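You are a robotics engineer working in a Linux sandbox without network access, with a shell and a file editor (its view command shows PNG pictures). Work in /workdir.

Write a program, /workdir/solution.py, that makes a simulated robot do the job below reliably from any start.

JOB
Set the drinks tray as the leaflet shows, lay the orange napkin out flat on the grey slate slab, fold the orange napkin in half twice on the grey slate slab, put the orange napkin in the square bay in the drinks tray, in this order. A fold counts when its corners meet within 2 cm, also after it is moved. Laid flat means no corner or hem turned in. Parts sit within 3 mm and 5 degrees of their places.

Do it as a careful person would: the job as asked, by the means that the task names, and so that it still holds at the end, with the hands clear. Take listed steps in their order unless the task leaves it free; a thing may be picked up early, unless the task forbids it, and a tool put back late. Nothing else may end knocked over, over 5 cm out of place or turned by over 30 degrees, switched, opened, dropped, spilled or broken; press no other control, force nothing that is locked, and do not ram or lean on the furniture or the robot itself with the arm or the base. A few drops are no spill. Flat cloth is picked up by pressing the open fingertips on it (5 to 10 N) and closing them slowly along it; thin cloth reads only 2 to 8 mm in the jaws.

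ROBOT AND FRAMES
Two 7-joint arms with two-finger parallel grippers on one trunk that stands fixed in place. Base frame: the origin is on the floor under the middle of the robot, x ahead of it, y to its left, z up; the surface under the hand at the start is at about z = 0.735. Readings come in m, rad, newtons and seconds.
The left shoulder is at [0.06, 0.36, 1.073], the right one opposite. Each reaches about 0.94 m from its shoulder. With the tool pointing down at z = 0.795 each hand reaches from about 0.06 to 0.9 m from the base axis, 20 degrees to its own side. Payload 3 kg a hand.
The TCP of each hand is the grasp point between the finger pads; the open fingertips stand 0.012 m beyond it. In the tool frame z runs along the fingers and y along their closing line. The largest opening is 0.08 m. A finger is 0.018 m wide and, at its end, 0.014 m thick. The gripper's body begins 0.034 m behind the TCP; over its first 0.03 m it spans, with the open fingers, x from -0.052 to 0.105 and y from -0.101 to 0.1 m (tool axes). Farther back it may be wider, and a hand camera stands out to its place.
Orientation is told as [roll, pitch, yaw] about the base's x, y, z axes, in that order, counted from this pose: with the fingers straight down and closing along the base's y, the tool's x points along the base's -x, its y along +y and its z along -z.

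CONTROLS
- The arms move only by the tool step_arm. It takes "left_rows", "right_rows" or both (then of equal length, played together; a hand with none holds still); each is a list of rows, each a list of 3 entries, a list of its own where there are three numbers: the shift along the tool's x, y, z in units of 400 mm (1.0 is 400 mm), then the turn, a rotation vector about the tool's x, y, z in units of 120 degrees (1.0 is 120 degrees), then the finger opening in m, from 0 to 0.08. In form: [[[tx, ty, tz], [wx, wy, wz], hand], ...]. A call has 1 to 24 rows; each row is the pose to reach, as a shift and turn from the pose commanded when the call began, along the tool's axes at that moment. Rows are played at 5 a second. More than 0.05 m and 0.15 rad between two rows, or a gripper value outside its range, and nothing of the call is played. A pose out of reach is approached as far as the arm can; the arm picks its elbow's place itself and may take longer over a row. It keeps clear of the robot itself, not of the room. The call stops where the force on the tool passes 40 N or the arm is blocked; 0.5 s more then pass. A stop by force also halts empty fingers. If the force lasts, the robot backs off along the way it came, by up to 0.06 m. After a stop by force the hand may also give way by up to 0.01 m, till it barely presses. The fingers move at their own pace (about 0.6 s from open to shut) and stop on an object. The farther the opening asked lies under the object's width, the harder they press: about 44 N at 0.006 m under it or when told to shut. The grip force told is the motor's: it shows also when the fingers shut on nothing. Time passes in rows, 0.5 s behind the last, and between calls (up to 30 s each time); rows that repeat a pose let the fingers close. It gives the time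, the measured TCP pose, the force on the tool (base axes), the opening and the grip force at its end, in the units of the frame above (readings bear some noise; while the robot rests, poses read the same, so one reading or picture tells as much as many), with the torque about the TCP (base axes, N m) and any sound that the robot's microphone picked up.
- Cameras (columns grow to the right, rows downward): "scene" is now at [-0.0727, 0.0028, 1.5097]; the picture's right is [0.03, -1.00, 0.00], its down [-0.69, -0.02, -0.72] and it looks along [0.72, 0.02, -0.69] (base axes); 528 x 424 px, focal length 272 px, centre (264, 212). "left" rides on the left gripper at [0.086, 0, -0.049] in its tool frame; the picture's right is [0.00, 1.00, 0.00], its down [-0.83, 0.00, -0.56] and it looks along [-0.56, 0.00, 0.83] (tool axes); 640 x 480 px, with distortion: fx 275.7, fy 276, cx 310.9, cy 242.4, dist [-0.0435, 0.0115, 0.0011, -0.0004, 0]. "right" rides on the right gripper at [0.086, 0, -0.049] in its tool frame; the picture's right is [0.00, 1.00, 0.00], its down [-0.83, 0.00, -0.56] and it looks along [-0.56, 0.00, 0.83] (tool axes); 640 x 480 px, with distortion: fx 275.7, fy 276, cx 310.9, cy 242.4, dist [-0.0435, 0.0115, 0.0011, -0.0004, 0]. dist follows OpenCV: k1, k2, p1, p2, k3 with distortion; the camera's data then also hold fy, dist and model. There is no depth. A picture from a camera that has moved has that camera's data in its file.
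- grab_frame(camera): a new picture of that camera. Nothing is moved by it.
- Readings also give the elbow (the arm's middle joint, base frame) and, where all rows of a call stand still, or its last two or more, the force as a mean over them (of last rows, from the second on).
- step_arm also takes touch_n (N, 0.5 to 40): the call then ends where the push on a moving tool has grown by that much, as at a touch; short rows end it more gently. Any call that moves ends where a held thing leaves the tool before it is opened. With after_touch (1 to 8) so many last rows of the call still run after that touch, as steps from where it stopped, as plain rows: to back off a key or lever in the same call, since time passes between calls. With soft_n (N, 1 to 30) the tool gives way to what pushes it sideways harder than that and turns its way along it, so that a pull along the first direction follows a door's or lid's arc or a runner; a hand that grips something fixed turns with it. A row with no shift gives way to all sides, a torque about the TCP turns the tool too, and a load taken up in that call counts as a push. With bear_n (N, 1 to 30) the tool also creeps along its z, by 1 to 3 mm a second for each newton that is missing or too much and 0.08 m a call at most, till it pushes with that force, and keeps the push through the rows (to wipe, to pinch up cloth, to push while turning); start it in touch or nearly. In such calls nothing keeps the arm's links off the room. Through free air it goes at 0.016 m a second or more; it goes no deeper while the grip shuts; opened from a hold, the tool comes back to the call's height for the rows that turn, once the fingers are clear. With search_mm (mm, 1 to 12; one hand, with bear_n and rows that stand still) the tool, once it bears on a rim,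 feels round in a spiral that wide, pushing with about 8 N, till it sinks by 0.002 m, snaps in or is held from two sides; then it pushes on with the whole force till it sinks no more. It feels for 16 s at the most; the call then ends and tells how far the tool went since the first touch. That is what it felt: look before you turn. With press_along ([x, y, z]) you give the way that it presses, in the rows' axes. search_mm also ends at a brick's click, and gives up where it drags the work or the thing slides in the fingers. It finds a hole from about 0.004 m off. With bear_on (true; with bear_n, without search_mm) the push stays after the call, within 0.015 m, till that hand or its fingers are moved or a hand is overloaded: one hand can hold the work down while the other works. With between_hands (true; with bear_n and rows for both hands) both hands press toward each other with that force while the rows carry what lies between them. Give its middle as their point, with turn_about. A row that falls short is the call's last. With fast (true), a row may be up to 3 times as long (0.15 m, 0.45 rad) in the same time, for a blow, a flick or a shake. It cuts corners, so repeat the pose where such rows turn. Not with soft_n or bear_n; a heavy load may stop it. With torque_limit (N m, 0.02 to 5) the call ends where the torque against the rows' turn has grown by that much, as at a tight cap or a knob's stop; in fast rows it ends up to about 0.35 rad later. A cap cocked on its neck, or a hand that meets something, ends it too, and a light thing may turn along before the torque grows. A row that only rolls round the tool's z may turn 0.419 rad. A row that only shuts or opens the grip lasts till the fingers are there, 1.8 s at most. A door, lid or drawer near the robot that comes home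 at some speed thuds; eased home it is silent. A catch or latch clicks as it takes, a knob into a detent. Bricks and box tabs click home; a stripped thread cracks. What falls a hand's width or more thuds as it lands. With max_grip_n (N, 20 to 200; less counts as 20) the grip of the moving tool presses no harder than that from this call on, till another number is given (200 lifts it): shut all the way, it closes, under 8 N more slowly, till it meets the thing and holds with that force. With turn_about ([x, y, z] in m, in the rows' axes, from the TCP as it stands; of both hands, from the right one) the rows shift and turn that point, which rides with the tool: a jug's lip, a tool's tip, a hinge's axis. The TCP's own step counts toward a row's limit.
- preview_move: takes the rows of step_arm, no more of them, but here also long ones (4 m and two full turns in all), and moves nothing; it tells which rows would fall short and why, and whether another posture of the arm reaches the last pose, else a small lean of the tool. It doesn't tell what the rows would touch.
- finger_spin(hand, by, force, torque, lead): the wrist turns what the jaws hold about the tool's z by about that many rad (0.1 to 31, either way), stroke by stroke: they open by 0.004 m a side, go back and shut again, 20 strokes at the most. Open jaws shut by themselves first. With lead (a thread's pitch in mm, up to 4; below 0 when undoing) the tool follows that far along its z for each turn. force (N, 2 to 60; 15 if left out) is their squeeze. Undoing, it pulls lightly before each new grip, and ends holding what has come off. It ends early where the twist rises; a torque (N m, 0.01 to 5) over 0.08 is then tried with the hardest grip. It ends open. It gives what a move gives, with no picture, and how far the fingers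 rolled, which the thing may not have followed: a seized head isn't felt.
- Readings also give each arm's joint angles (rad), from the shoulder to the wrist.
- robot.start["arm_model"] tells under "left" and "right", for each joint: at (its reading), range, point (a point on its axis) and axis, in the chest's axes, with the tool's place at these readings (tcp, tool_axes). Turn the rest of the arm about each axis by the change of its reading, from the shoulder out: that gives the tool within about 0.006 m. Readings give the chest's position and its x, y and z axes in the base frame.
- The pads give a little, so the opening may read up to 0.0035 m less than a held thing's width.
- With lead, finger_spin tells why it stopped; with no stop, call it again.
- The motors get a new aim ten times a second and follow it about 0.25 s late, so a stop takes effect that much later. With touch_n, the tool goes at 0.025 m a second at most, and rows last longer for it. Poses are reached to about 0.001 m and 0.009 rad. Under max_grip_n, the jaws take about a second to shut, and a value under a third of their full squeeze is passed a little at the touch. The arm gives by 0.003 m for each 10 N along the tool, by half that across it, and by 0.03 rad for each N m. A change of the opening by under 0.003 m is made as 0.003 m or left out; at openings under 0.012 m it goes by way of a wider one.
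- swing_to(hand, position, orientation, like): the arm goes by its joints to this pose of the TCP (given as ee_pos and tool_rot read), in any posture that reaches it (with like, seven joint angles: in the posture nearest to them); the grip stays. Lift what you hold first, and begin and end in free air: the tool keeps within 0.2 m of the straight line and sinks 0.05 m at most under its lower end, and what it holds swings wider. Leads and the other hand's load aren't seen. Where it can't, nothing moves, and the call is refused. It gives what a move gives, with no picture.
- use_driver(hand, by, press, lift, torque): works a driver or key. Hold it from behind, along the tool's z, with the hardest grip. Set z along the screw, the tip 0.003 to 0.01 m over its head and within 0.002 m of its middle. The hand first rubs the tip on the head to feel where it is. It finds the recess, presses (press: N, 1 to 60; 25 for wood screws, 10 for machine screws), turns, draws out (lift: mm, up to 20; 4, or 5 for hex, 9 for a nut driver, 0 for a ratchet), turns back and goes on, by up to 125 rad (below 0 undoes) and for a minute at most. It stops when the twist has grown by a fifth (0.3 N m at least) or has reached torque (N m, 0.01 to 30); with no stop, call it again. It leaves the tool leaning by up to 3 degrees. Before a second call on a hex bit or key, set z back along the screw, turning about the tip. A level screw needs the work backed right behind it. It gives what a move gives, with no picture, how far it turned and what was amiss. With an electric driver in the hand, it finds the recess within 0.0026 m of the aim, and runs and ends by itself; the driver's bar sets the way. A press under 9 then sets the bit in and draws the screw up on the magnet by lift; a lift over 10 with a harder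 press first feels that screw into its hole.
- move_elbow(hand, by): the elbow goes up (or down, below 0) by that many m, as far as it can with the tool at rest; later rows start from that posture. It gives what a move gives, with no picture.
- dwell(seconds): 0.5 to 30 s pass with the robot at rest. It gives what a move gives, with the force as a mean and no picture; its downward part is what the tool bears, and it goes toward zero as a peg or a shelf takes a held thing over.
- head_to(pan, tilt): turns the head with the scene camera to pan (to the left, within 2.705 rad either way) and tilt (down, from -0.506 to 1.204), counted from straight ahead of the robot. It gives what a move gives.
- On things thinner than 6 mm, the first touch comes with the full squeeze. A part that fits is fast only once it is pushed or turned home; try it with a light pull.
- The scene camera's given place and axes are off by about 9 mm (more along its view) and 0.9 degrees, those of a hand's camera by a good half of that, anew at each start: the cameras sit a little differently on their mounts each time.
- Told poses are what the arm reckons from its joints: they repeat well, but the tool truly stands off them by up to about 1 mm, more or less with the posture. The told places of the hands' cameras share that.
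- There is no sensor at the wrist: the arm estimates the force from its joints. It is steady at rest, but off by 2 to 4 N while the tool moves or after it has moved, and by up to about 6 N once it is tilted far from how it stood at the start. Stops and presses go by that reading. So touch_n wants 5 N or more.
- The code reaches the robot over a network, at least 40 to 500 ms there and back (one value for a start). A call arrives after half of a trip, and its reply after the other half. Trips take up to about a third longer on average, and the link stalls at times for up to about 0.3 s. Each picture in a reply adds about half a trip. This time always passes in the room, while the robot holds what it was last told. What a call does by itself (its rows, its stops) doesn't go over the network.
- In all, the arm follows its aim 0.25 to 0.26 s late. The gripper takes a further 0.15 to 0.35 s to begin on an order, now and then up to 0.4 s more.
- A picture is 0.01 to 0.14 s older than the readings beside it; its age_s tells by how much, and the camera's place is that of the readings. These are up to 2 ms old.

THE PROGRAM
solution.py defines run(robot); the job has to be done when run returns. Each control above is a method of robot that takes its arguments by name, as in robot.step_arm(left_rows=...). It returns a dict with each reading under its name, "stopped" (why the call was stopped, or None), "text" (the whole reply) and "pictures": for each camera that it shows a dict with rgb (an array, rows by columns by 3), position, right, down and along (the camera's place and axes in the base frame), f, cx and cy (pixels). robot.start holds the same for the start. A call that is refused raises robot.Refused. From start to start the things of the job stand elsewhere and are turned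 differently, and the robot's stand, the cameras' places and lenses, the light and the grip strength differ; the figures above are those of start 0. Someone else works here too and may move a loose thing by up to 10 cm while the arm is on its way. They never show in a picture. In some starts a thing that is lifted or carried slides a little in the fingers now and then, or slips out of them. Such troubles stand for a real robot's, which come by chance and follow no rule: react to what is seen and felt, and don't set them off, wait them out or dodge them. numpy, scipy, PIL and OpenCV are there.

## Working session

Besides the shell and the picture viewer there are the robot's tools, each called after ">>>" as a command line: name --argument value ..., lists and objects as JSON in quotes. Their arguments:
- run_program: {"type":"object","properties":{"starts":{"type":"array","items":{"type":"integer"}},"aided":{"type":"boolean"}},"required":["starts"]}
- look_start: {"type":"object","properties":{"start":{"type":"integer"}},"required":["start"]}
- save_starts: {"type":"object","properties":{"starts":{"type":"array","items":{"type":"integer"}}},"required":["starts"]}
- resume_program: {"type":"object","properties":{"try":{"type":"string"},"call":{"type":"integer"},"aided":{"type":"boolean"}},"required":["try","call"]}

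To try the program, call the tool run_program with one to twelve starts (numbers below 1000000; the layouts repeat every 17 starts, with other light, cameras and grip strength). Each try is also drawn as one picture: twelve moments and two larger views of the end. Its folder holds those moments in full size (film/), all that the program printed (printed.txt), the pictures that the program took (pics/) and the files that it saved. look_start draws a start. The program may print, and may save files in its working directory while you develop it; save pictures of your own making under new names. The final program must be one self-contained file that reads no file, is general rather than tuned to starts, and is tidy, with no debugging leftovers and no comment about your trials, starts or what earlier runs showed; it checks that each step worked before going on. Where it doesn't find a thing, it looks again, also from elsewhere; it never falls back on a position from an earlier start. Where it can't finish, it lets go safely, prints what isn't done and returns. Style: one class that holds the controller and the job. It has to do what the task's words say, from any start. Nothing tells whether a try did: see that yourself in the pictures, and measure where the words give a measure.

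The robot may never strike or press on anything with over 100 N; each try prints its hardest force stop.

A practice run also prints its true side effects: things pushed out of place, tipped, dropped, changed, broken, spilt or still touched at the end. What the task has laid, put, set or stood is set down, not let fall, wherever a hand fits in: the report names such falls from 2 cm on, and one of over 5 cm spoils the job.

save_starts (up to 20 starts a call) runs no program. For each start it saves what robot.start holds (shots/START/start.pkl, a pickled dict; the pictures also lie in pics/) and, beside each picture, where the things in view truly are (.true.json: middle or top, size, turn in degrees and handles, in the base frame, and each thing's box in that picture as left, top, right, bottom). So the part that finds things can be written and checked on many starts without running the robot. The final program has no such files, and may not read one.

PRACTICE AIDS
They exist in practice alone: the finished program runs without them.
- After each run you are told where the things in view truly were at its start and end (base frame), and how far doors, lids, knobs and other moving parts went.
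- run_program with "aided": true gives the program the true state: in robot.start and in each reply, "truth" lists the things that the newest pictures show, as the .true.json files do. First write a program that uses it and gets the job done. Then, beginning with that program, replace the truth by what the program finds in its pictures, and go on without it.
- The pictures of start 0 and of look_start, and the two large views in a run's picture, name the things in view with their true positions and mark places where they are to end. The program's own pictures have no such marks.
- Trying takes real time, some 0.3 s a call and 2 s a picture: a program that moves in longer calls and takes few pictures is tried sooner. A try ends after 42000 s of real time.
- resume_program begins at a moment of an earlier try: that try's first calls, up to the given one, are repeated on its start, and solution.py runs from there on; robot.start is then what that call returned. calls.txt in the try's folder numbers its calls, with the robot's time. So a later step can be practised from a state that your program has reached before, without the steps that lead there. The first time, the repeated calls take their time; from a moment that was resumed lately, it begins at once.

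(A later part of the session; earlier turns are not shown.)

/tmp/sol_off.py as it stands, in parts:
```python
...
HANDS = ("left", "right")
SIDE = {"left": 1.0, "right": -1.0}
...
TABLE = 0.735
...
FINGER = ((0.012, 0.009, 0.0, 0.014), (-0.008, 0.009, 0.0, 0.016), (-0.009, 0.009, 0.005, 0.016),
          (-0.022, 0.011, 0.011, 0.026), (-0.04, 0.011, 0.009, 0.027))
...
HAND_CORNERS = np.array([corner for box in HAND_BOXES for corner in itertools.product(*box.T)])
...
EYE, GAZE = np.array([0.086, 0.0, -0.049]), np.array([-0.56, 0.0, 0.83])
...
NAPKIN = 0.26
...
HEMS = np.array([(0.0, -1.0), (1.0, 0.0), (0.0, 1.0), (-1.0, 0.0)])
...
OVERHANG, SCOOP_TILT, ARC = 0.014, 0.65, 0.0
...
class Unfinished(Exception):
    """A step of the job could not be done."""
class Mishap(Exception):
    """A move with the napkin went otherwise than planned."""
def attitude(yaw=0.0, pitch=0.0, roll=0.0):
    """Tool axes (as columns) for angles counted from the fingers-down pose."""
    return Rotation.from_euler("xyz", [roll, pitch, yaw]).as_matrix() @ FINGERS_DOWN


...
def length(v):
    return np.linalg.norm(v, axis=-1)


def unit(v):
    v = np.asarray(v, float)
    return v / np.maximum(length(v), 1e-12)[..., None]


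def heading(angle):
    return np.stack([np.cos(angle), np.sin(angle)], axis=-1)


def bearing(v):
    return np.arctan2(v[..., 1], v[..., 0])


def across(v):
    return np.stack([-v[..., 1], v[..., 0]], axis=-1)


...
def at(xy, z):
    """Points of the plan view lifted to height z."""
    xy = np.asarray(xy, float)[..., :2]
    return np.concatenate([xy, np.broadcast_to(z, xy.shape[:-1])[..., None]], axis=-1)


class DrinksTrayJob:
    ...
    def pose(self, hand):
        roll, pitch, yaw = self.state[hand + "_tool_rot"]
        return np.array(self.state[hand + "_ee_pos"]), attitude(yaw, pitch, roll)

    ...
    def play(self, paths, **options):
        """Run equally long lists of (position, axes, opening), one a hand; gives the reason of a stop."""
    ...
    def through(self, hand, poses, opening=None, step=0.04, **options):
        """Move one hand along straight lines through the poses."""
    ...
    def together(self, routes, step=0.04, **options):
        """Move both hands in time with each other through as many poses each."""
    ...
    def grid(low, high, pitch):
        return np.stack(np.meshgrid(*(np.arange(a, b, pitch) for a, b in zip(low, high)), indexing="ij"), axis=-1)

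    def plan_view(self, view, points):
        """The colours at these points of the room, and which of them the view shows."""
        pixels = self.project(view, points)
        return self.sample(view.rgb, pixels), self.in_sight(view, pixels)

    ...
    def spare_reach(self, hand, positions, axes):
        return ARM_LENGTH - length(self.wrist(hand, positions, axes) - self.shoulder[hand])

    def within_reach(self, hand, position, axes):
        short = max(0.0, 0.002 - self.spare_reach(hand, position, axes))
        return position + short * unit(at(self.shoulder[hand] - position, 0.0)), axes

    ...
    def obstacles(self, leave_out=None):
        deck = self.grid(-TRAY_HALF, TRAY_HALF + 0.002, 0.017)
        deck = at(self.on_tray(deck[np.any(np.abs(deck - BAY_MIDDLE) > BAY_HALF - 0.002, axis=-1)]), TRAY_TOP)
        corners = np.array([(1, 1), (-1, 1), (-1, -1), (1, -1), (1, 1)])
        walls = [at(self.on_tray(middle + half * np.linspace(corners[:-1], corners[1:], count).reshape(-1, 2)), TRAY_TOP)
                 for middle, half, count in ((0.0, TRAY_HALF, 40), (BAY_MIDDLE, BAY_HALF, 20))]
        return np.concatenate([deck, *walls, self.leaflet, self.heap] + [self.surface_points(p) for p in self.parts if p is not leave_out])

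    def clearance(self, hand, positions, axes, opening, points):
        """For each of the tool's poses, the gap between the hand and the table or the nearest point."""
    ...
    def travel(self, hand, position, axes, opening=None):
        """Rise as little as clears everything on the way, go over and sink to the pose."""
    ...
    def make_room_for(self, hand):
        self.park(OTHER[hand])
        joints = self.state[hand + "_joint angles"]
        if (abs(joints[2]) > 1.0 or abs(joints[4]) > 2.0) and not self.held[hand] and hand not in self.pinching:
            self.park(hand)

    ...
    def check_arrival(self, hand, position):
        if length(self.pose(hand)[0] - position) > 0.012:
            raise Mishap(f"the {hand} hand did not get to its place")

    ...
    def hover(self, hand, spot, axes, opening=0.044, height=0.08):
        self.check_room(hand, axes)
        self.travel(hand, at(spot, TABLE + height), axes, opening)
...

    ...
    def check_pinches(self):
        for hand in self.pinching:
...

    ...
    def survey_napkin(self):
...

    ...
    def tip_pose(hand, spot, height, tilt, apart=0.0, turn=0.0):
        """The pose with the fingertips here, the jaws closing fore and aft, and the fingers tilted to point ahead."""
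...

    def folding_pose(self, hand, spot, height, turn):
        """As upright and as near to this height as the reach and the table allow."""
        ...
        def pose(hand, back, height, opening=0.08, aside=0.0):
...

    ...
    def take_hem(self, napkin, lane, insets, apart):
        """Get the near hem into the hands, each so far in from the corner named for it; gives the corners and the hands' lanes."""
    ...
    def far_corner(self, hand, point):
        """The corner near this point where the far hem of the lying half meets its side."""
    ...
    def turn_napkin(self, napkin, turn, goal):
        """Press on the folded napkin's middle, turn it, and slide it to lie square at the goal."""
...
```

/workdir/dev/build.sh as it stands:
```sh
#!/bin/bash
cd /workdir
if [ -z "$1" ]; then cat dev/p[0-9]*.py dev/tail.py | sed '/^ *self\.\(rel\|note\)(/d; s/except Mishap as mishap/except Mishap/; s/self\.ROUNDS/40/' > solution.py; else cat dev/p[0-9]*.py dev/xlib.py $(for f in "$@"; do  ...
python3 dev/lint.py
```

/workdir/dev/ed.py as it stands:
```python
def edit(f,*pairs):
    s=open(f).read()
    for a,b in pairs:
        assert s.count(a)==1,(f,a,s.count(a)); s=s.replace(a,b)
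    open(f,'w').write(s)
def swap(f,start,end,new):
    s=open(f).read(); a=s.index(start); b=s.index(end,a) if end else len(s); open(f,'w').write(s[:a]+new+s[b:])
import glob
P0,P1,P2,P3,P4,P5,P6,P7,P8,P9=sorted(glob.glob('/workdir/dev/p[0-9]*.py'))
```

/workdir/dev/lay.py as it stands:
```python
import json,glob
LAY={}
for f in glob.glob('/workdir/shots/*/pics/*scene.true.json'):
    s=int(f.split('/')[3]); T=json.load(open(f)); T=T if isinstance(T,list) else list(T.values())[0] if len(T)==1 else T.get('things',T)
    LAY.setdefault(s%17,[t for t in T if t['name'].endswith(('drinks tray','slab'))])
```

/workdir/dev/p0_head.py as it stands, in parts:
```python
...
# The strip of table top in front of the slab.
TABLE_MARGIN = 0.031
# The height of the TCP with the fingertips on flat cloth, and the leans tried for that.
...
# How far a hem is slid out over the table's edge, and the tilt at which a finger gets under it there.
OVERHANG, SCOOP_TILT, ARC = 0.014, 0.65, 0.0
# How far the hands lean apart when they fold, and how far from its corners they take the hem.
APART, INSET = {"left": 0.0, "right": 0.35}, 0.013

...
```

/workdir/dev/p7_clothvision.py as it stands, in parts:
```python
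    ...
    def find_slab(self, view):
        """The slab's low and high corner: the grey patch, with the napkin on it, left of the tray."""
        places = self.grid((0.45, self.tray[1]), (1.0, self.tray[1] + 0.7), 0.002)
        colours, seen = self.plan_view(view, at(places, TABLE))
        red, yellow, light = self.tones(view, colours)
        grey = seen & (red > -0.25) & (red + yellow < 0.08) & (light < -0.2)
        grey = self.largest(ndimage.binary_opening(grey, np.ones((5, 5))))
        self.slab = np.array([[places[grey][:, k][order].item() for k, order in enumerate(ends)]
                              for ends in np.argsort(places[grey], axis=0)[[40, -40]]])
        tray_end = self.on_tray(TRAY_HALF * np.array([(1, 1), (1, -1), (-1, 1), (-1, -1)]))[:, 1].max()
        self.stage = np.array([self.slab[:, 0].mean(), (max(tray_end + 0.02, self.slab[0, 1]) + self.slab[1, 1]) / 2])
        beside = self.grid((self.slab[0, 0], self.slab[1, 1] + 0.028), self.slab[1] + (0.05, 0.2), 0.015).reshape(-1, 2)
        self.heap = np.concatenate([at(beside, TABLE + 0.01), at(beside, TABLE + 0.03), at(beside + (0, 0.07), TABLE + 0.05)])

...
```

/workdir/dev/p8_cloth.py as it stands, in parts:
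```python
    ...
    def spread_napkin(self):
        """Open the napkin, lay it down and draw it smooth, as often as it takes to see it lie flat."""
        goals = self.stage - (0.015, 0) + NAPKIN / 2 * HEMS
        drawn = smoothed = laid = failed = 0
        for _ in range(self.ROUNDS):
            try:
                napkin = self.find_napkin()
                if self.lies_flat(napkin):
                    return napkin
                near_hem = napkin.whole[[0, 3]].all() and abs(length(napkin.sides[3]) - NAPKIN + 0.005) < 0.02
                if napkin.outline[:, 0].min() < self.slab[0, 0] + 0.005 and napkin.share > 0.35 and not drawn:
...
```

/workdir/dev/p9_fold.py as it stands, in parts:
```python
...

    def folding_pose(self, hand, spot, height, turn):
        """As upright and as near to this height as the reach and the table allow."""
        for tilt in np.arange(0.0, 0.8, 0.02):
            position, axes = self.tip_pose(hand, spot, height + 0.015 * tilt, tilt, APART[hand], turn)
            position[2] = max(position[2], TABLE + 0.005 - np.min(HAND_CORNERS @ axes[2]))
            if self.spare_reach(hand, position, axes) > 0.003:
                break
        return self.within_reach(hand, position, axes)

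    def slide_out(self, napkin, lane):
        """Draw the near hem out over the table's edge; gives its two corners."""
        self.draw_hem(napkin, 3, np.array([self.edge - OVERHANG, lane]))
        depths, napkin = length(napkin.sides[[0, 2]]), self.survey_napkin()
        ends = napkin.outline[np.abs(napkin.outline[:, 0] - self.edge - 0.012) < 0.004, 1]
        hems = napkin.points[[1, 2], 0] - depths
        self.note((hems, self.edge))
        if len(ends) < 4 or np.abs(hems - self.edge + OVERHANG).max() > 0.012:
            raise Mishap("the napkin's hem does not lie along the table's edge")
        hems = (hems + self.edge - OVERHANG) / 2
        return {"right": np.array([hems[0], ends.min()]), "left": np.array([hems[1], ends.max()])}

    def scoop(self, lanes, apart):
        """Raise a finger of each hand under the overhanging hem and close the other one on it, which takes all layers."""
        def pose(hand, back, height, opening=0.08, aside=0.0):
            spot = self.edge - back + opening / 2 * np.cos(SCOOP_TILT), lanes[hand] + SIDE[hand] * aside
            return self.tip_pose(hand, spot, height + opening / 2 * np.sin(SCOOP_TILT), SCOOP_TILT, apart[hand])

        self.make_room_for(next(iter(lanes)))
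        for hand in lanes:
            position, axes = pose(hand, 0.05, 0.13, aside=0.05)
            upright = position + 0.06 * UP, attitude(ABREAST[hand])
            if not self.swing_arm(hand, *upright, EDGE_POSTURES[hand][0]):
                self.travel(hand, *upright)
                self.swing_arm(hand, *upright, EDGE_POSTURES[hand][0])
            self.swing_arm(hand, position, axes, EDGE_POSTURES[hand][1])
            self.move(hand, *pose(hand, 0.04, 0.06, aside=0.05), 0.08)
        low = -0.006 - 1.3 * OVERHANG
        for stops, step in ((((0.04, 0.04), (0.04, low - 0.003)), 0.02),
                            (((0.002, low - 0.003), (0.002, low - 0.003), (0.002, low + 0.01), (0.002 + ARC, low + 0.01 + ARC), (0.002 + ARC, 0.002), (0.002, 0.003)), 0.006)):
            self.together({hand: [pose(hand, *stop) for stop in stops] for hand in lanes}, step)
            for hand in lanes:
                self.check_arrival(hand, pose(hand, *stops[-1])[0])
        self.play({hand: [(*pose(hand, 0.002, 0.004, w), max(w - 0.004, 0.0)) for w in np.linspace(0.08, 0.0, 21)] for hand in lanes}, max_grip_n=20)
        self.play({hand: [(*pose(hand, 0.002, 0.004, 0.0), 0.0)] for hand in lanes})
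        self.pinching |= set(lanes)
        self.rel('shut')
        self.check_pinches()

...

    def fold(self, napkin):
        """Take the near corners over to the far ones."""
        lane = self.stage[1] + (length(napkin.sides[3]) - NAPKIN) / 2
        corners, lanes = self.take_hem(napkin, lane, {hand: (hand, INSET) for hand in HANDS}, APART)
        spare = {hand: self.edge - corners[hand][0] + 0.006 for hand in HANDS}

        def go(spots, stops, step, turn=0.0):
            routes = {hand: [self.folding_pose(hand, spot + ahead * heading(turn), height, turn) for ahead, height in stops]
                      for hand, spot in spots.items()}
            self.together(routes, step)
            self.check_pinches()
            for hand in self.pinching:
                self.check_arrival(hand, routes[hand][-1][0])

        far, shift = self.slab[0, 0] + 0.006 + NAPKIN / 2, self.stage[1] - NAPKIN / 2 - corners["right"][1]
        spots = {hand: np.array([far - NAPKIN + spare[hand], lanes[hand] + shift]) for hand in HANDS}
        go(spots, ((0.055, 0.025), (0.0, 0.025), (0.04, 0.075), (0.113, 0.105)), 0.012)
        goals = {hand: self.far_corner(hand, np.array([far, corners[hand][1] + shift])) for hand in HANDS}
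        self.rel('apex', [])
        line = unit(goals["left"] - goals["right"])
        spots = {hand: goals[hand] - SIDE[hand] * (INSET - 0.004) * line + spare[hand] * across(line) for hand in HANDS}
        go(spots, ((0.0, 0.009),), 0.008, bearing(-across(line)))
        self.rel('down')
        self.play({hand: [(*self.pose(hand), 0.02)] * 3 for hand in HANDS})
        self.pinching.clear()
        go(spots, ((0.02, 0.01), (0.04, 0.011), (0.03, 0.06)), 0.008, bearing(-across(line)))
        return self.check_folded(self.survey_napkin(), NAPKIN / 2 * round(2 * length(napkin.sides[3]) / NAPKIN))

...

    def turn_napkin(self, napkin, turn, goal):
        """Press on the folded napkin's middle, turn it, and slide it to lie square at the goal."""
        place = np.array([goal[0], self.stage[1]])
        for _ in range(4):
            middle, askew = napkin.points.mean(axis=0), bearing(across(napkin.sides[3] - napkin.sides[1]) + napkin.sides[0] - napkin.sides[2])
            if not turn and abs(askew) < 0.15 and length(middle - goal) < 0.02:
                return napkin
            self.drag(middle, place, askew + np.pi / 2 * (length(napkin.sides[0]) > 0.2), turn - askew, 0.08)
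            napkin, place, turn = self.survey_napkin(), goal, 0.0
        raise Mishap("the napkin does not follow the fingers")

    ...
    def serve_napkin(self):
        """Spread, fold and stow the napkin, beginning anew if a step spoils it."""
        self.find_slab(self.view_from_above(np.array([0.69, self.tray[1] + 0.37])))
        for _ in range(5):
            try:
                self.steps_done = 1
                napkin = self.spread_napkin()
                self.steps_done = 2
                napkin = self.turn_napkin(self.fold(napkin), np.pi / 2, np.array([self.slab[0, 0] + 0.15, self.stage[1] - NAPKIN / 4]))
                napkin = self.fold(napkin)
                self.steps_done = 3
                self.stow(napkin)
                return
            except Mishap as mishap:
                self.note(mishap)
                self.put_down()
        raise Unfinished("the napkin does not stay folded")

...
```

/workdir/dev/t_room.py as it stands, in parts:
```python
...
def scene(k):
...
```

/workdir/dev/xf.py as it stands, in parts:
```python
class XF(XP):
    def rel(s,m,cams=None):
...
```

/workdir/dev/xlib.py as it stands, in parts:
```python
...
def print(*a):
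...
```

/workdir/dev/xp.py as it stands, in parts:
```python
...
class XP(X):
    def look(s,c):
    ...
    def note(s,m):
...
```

```bash
cd /workdir && mkdir -p dev/bak037 && cp dev/p[0-9]*.py dev/bak037/ && python3 - <<'E'
exec(open('dev/ed.py').read())
edit(P0,("TABLE_MARGIN = 0.031","TABLE_MARGIN = 0.0295"),
("OVERHANG, SCOOP_TILT, ARC = 0.014, 0.65, 0.0","OVERHANG, SCOOP_TILT = 0.02, 0.65"),
('''# How far the hands lean apart when they fold, and how far from its corners they take the hem.
APART, INSET = {"left": 0.0, "right": 0.35}, 0.013''','''# How far from its corners the hands take a hem to fold it over.
INSET = 0.013'''))
edit(P7,('''        tray_end = self''','''        border = self.grid(self.slab[0] + (-0.012, 0.03), (self.slab[0, 0] + 0.012, self.slab[1, 1] - 0.03), 0.0005)
        slope = ndimage.gaussian_filter(self.plan_view(view, at(border, TABLE))[0], (1.5, 4, 0), order=(1, 0, 0))
        self.slab[0, 0] = np.median(border[length(slope).argmax(axis=0), 0, 0])
        tray_end = self'''))
swap(P9,'    def folding_pose','    def slide_out','''    def folding_pose(self, hand, spot, height, apart, turn=0.0):
        """The pose as upright and as near to this height as the reach and the room allow, and its tilt."""
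        tilts = np.arange(0.0, 0.9, 0.02)
        positions, axes = map(np.array, zip(*(self.tip_pose(hand, spot, height + 0.015 * tilt, tilt, apart, turn) for tilt in tilts)))
        positions[:, 2] = np.maximum(positions[:, 2], TABLE + 0.006 - (axes[:, 2] @ HAND_CORNERS.T).min(axis=1))
        room = self.clearance(hand, positions, axes, 0.02, self.obstacles())
        best = np.argmax(5 * np.minimum(room, 0.005) + np.minimum(self.spare_reach(hand, positions, axes), 0.003))
        return self.within_reach(hand, positions[best], axes[best]), tilts[best]

''')
swap(P9,'        def pose(hand, back','        self.make_room_for(next','''        def pose(hand, back, height, opening=0.08, aside=0.0):
            ahead, up = (-back, height) + opening / 2 * heading(SCOOP_TILT) + FINGER[0][1] * apart[hand] * across(heading(SCOOP_TILT))
            return self.tip_pose(hand, (self.edge + ahead, lanes[hand] + SIDE[hand] * aside), up, SCOOP_TILT, apart[hand])

''')
swap(P9,'        low = -0.006','        self.pinching |=','''        for stops, step in ((((0.045, 0.04), (0.045, -0.027)), 0.02), (((0.002, -0.027), (0.002, -0.027), (0.002, 0.004)), 0.006)):
            self.together({hand: [pose(hand, *stop) for stop in stops] for hand in lanes}, step)
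            for hand in lanes:
                self.check_arrival(hand, pose(hand, *stops[-1])[0])
        self.play({hand: [(*pose(hand, 0.002, 0.005, w), max(w - 0.004, 0.0)) for w in np.linspace(0.08, 0.0, 21)] for hand in lanes}, max_grip_n=20)
        self.play({hand: [(*pose(hand, 0.002, 0.005, 0.0), 0.0)] for hand in lanes})
''')
swap(P9,'    def fold(self','    def turn_napkin','''    def folding_lane(self, width):
        """Where the middle of a napkin this wide has to lie for the right hand to fold it most upright."""
        lanes = np.arange(self.slab[0, 1] + 0.02 + width / 2, self.slab[1, 1] - 0.012 - width / 2, 0.007)
        return min(lanes, key=lambda lane: 0.1 * abs(lane - self.stage[1]) + sum(
            self.folding_pose("right", (self.slab[0, 0] + ahead, lane - width / 2 + INSET), 0.009, 0.24)[1] for ahead in (0.115, 0.125, 0.145)))

    def fold(self, napkin, width):
        """Take the near corners over to the far ones."""
        lane, apart = self.folding_lane(width), {"left": 0.12 * (width < NAPKIN), "right": 0.24}
        corners, lanes = self.take_hem(napkin, lane, {hand: (hand, INSET) for hand in HANDS}, apart)
        spare = {hand: self.edge - corners[hand][0] + 0.006 for hand in HANDS}

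        def go(spots, stops, step, turn=0.0):
            routes = {hand: [self.folding_pose(hand, spot + ahead * heading(turn), height, apart[hand], turn)[0] for ahead, height in stops]
                      for hand, spot in spots.items()}
            self.together(routes, step)
            self.check_pinches()
            for hand in self.pinching:
                self.check_arrival(hand, routes[hand][-1][0])

        far, shift = self.slab[0, 0] + 0.008 + NAPKIN / 2, lane - width / 2 - corners["right"][1]
        spots = {hand: np.array([far - NAPKIN + spare[hand], lanes[hand] + shift]) for hand in HANDS}
        go(spots, ((0.055, 0.025), (0.0, 0.025), (0.04, 0.072), (0.108, 0.1)), 0.012)
        goals = {hand: self.far_corner(hand, np.array([far, corners[hand][1] + shift])) for hand in HANDS}
        self.rel('apex', [])
        line = unit(goals["left"] - goals["right"])
        spots = {hand: goals[hand] - SIDE[hand] * (INSET - 0.004) * line + spare[hand] * across(line) for hand in HANDS}
        go(spots, ((-0.03, 0.036), (0.0, 0.009)), 0.008, bearing(-across(line)))
        self.rel('down')
        self.play({hand: [(*self.pose(hand), 0.02)] * 3 for hand in HANDS})
        self.pinching.clear()
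        go(spots, ((0.01, 0.01), (0.02, 0.01), (0.03, 0.01), (0.02, 0.06)), 0.008, bearing(-across(line)))
        self.smooth_hem((goals["left"] + goals["right"]) / 2, 0.003 + 0.0025 * NAPKIN / width)
        return self.check_folded(self.survey_napkin(), width)

    def smooth_hem(self, middle, height):
        """Stroke the open fingers out over the far hem, so that it does not stay standing."""
        self.make_room_for("left")
        axes = attitude()
        self.hover("left", middle - (0.05, 0.0), axes, 0.07, 0.06)
        stops = (-0.045, 0.016), (-0.022, 0.014), (-0.005, height), (-0.005, height), (0.0, 0.04)
        self.through("left", [(at(middle + (ahead, 0.0), TABLE + FINGER[0][0] + up), axes) for ahead, up in stops], step=0.008)

    def check_folded(self, napkin, width):
        """A layer that sticks out or is turned in shows in the outline's size or shape."""
        excess = length(napkin.sides[:3]) - (NAPKIN / 2, width, NAPKIN / 2)
        frame = napkin.points.astype(np.float32)
        bulge = max(abs(cv2.pointPolygonTest(frame, point.tolist(), True)) for point in napkin.outline)
        self.note((excess, bulge))
        if excess.max() > 0.017 or excess.min() < -0.02 or bulge > 0.016:
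            raise Mishap("the napkin's corners do not meet")
        return napkin

''')
edit(P9,('''                napkin = self.turn_napkin(self.fold(napkin), np.pi / 2, np.array([self.slab[0, 0] + 0.15, self.stage[1] - NAPKIN / 4]))
                napkin = self.fold(napkin)
''','''                napkin = self.fold(napkin, NAPKIN)
                napkin = self.turn_napkin(napkin, np.pi / 2, np.array([self.slab[0, 0] + 0.15, self.folding_lane(NAPKIN / 2)]))
                napkin = self.fold(napkin, NAPKIN / 2)
'''))
E
cat dev/x11.py dev/smoke.sh; python3 - <<'E'
import sys,time; sys.argv=['a','b']
exec(open('/workdir/dev/t_room.py').read())
for k in range(17):
    j=scene(k); t=time.time(); o=[]
    for w in (.26,.13):
        l=j.folding_lane(w); o+=[round(l-j.slab[:,1].mean(),3),[round(float(j.folding_pose('right',(x,l-w/2+.011),.009,.24)[1]),2) for x in (.645,.655,.685)],float(j.folding_pose('left',(.685,l+w/2-.009),.009,.12*(w<.2))[1])]
    print(k,*o,round(time.time()-t,1))
E
```

```text
@guarded
def run(robot):
    XF(robot).run(); print('END')
#!/bin/bash
cd /workdir
H=0 SEE=1 FLAT=1 PATCH='J=DrinksTrayJob; J.check_folded=lambda s,n,w:n; J.slide_out=lambda s,n,l:{"right":np.array([.497,.2]),"left":np.array([.497,.46])}; tn=J.turn_napkin; J.turn_napkin=lambda s,n,t,g:n; fc=J.far_corner; J.far_corner=lambda s,h,p:p' timeout 500 python3 dev/mock.py runs/020_start36/243top.pkl | tail -2; grep -A12 CRASH /tmp/mock/log.txt | head -30; grep MISHAP /tmp/mock/log.txt | cut -c1-120 | sed 's/\] .*//' | sort | uniq -c
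H=0 SEE=1 PATCH='XF.ROUNDS=3' timeout 500 python3 dev/mock.py runs/020_start36/{235,242,243}top.pkl | tail -1; grep -A12 CRASH /tmp/mock/log.txt | head -30; grep MISHAP /tmp/mock/log.txt | cut -c1-120 | sed 's/\] .*//' | sort | uniq -c
0 0.018 [0.0, 0.0, 0.18] 0.0 -0.047 [0.0, 0.0, 0.18] 0.0 2.1
1 -0.018 [0.0, 0.0, 0.0] 0.0 -0.083 [0.0, 0.0, 0.0] 0.0 0.7
2 -0.004 [0.0, 0.0, 0.58] 0.0 -0.012 [0.0, 0.0, 0.12] 0.0 1.5
3 -0.018 [0.0, 0.0, 0.0] 0.0 -0.083 [0.0, 0.0, 0.0] 0.0 1.1
4 -0.018 [0.0, 0.0, 0.0] 0.0 -0.083 [0.0, 0.0, 0.0] 0.0 1.0
5 0.025 [0.14, 0.14, 0.22] 0.0 -0.04 [0.14, 0.14, 0.22] 0.0 2.5
6 -0.004 [0.2, 0.22, 0.5] 0.0 -0.068 [0.2, 0.22, 0.5] 0.0 2.1
7 0.025 [0.0, 0.0, 0.0] 0.0 -0.04 [0.0, 0.0, 0.0] 0.0 1.3
8 0.018 [0.0, 0.0, 0.18] 0.0 -0.047 [0.0, 0.0, 0.18] 0.0 1.1
9 0.011 [0.02, 0.02, 0.14] 0.0 -0.054 [0.02, 0.02, 0.14] 0.0 1.6
10 -0.018 [0.0, 0.0, 0.0] 0.0 -0.083 [0.0, 0.0, 0.0] 0.0 0.7
11 -0.018 [0.0, 0.0, 0.0] 0.0 -0.083 [0.0, 0.0, 0.0] 0.0 0.7
12 0.018 [0.0, 0.0, 0.0] 0.0 0.016 [0.0, 0.0, 0.0] 0.0 0.8
13 0.025 [0.0, 0.0, 0.04] 0.0 -0.026 [0.0, 0.0, 0.04] 0.0 1.6
14 -0.018 [0.0, 0.0, 0.0] 0.0 -0.083 [0.0, 0.0, 0.0] 0.0 0.6
15 -0.018 [0.0, 0.0, 0.0] 0.0 -0.083 [0.0, 0.0, 0.0] 0.0 0.6
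16 -0.018 [0.0, 0.0, 0.0] 0.0 -0.083 [0.0, 0.0, 0.0] 0.0 0.7
```

```bash
cd /workdir && grep -c "folding_lane" dev/p9_fold.py && python3 - <<'E'
exec(open('dev/ed.py').read())
edit(P8,("goals = self.stage - (0.015, 0) + NAPKIN / 2 * HEMS","goals = (self.stage[0] - 0.015, self.folding_lane(NAPKIN)) + NAPKIN / 2 * HEMS"))
E
cat > dev/x17.py <<'E'
class XT(XF):
    def check_folded(s,n,w):
        if s.tag!='bay':
            for p in n.points[[2,1][:1+(w>0.2)]]:
                a=attitude(0.0,0.39); s.travel('left',at(p-(0.03,0),TABLE+0.14)-a@EYE,a,0.08); k=s.ntop; s.tag='close'; s.look('left'); s.tag='mid'; s.ntop=k
        return super().check_folded(n,w)
    def survey_napkin(s):
        s.t1=getattr(s,'t1',s.state['time_s'])
        if s.state['time_s']-s.t1>1300: raise Unfinished('time')
        return super().survey_napkin()
@guarded
def run(robot):
    XT(robot).run(); print('END')
E
dev/build.sh xp.py xf.py x17.py | tail -3; dev/smoke.sh 2>&1 | tail -20
```

```text
3
cut: write error: Broken pipe
short left [0.8611 0.3921 0.797 ]
ok 53 calls 233 s
cut: write error: Broken pipe
ok 287 calls 776 s
      5 MISHAP the hands do not get hold of the napkin's hem ['f', 'fold', 'take_hem'
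     15 MISHAP the napkin's hem does not lie along the table's edge ['slide_out'
```

```bash
cd /workdir && sed -n 3p dev/smoke.sh | cut -d'|' -f1 > /tmp/s1.sh && bash /tmp/s1.sh 2>&1 | tail -4; cut -c1-100 /tmp/mock/log.txt | grep -v -E "^(SHOT|REL|SWING|C |NAP)" | tail -12; grep -c "class XT" solution.py
```

```text
short left [0.8611 0.3921 0.797 ]
short left [0.8612 0.1345 0.797 ]
short left [0.8611 0.3921 0.797 ]
ok 53 calls 233 s
INIT [0.5395 0.0967 0.898  0.4287] [0.7187 0.2627] 7.4
DO fold 2 9.1
DO turn_napkin 7 99.49999999999999
DO fold 7 99.49999999999999
DO stow 11 183.60000000000002
DO turn_napkin 11 183.60000000000002
END
1
```

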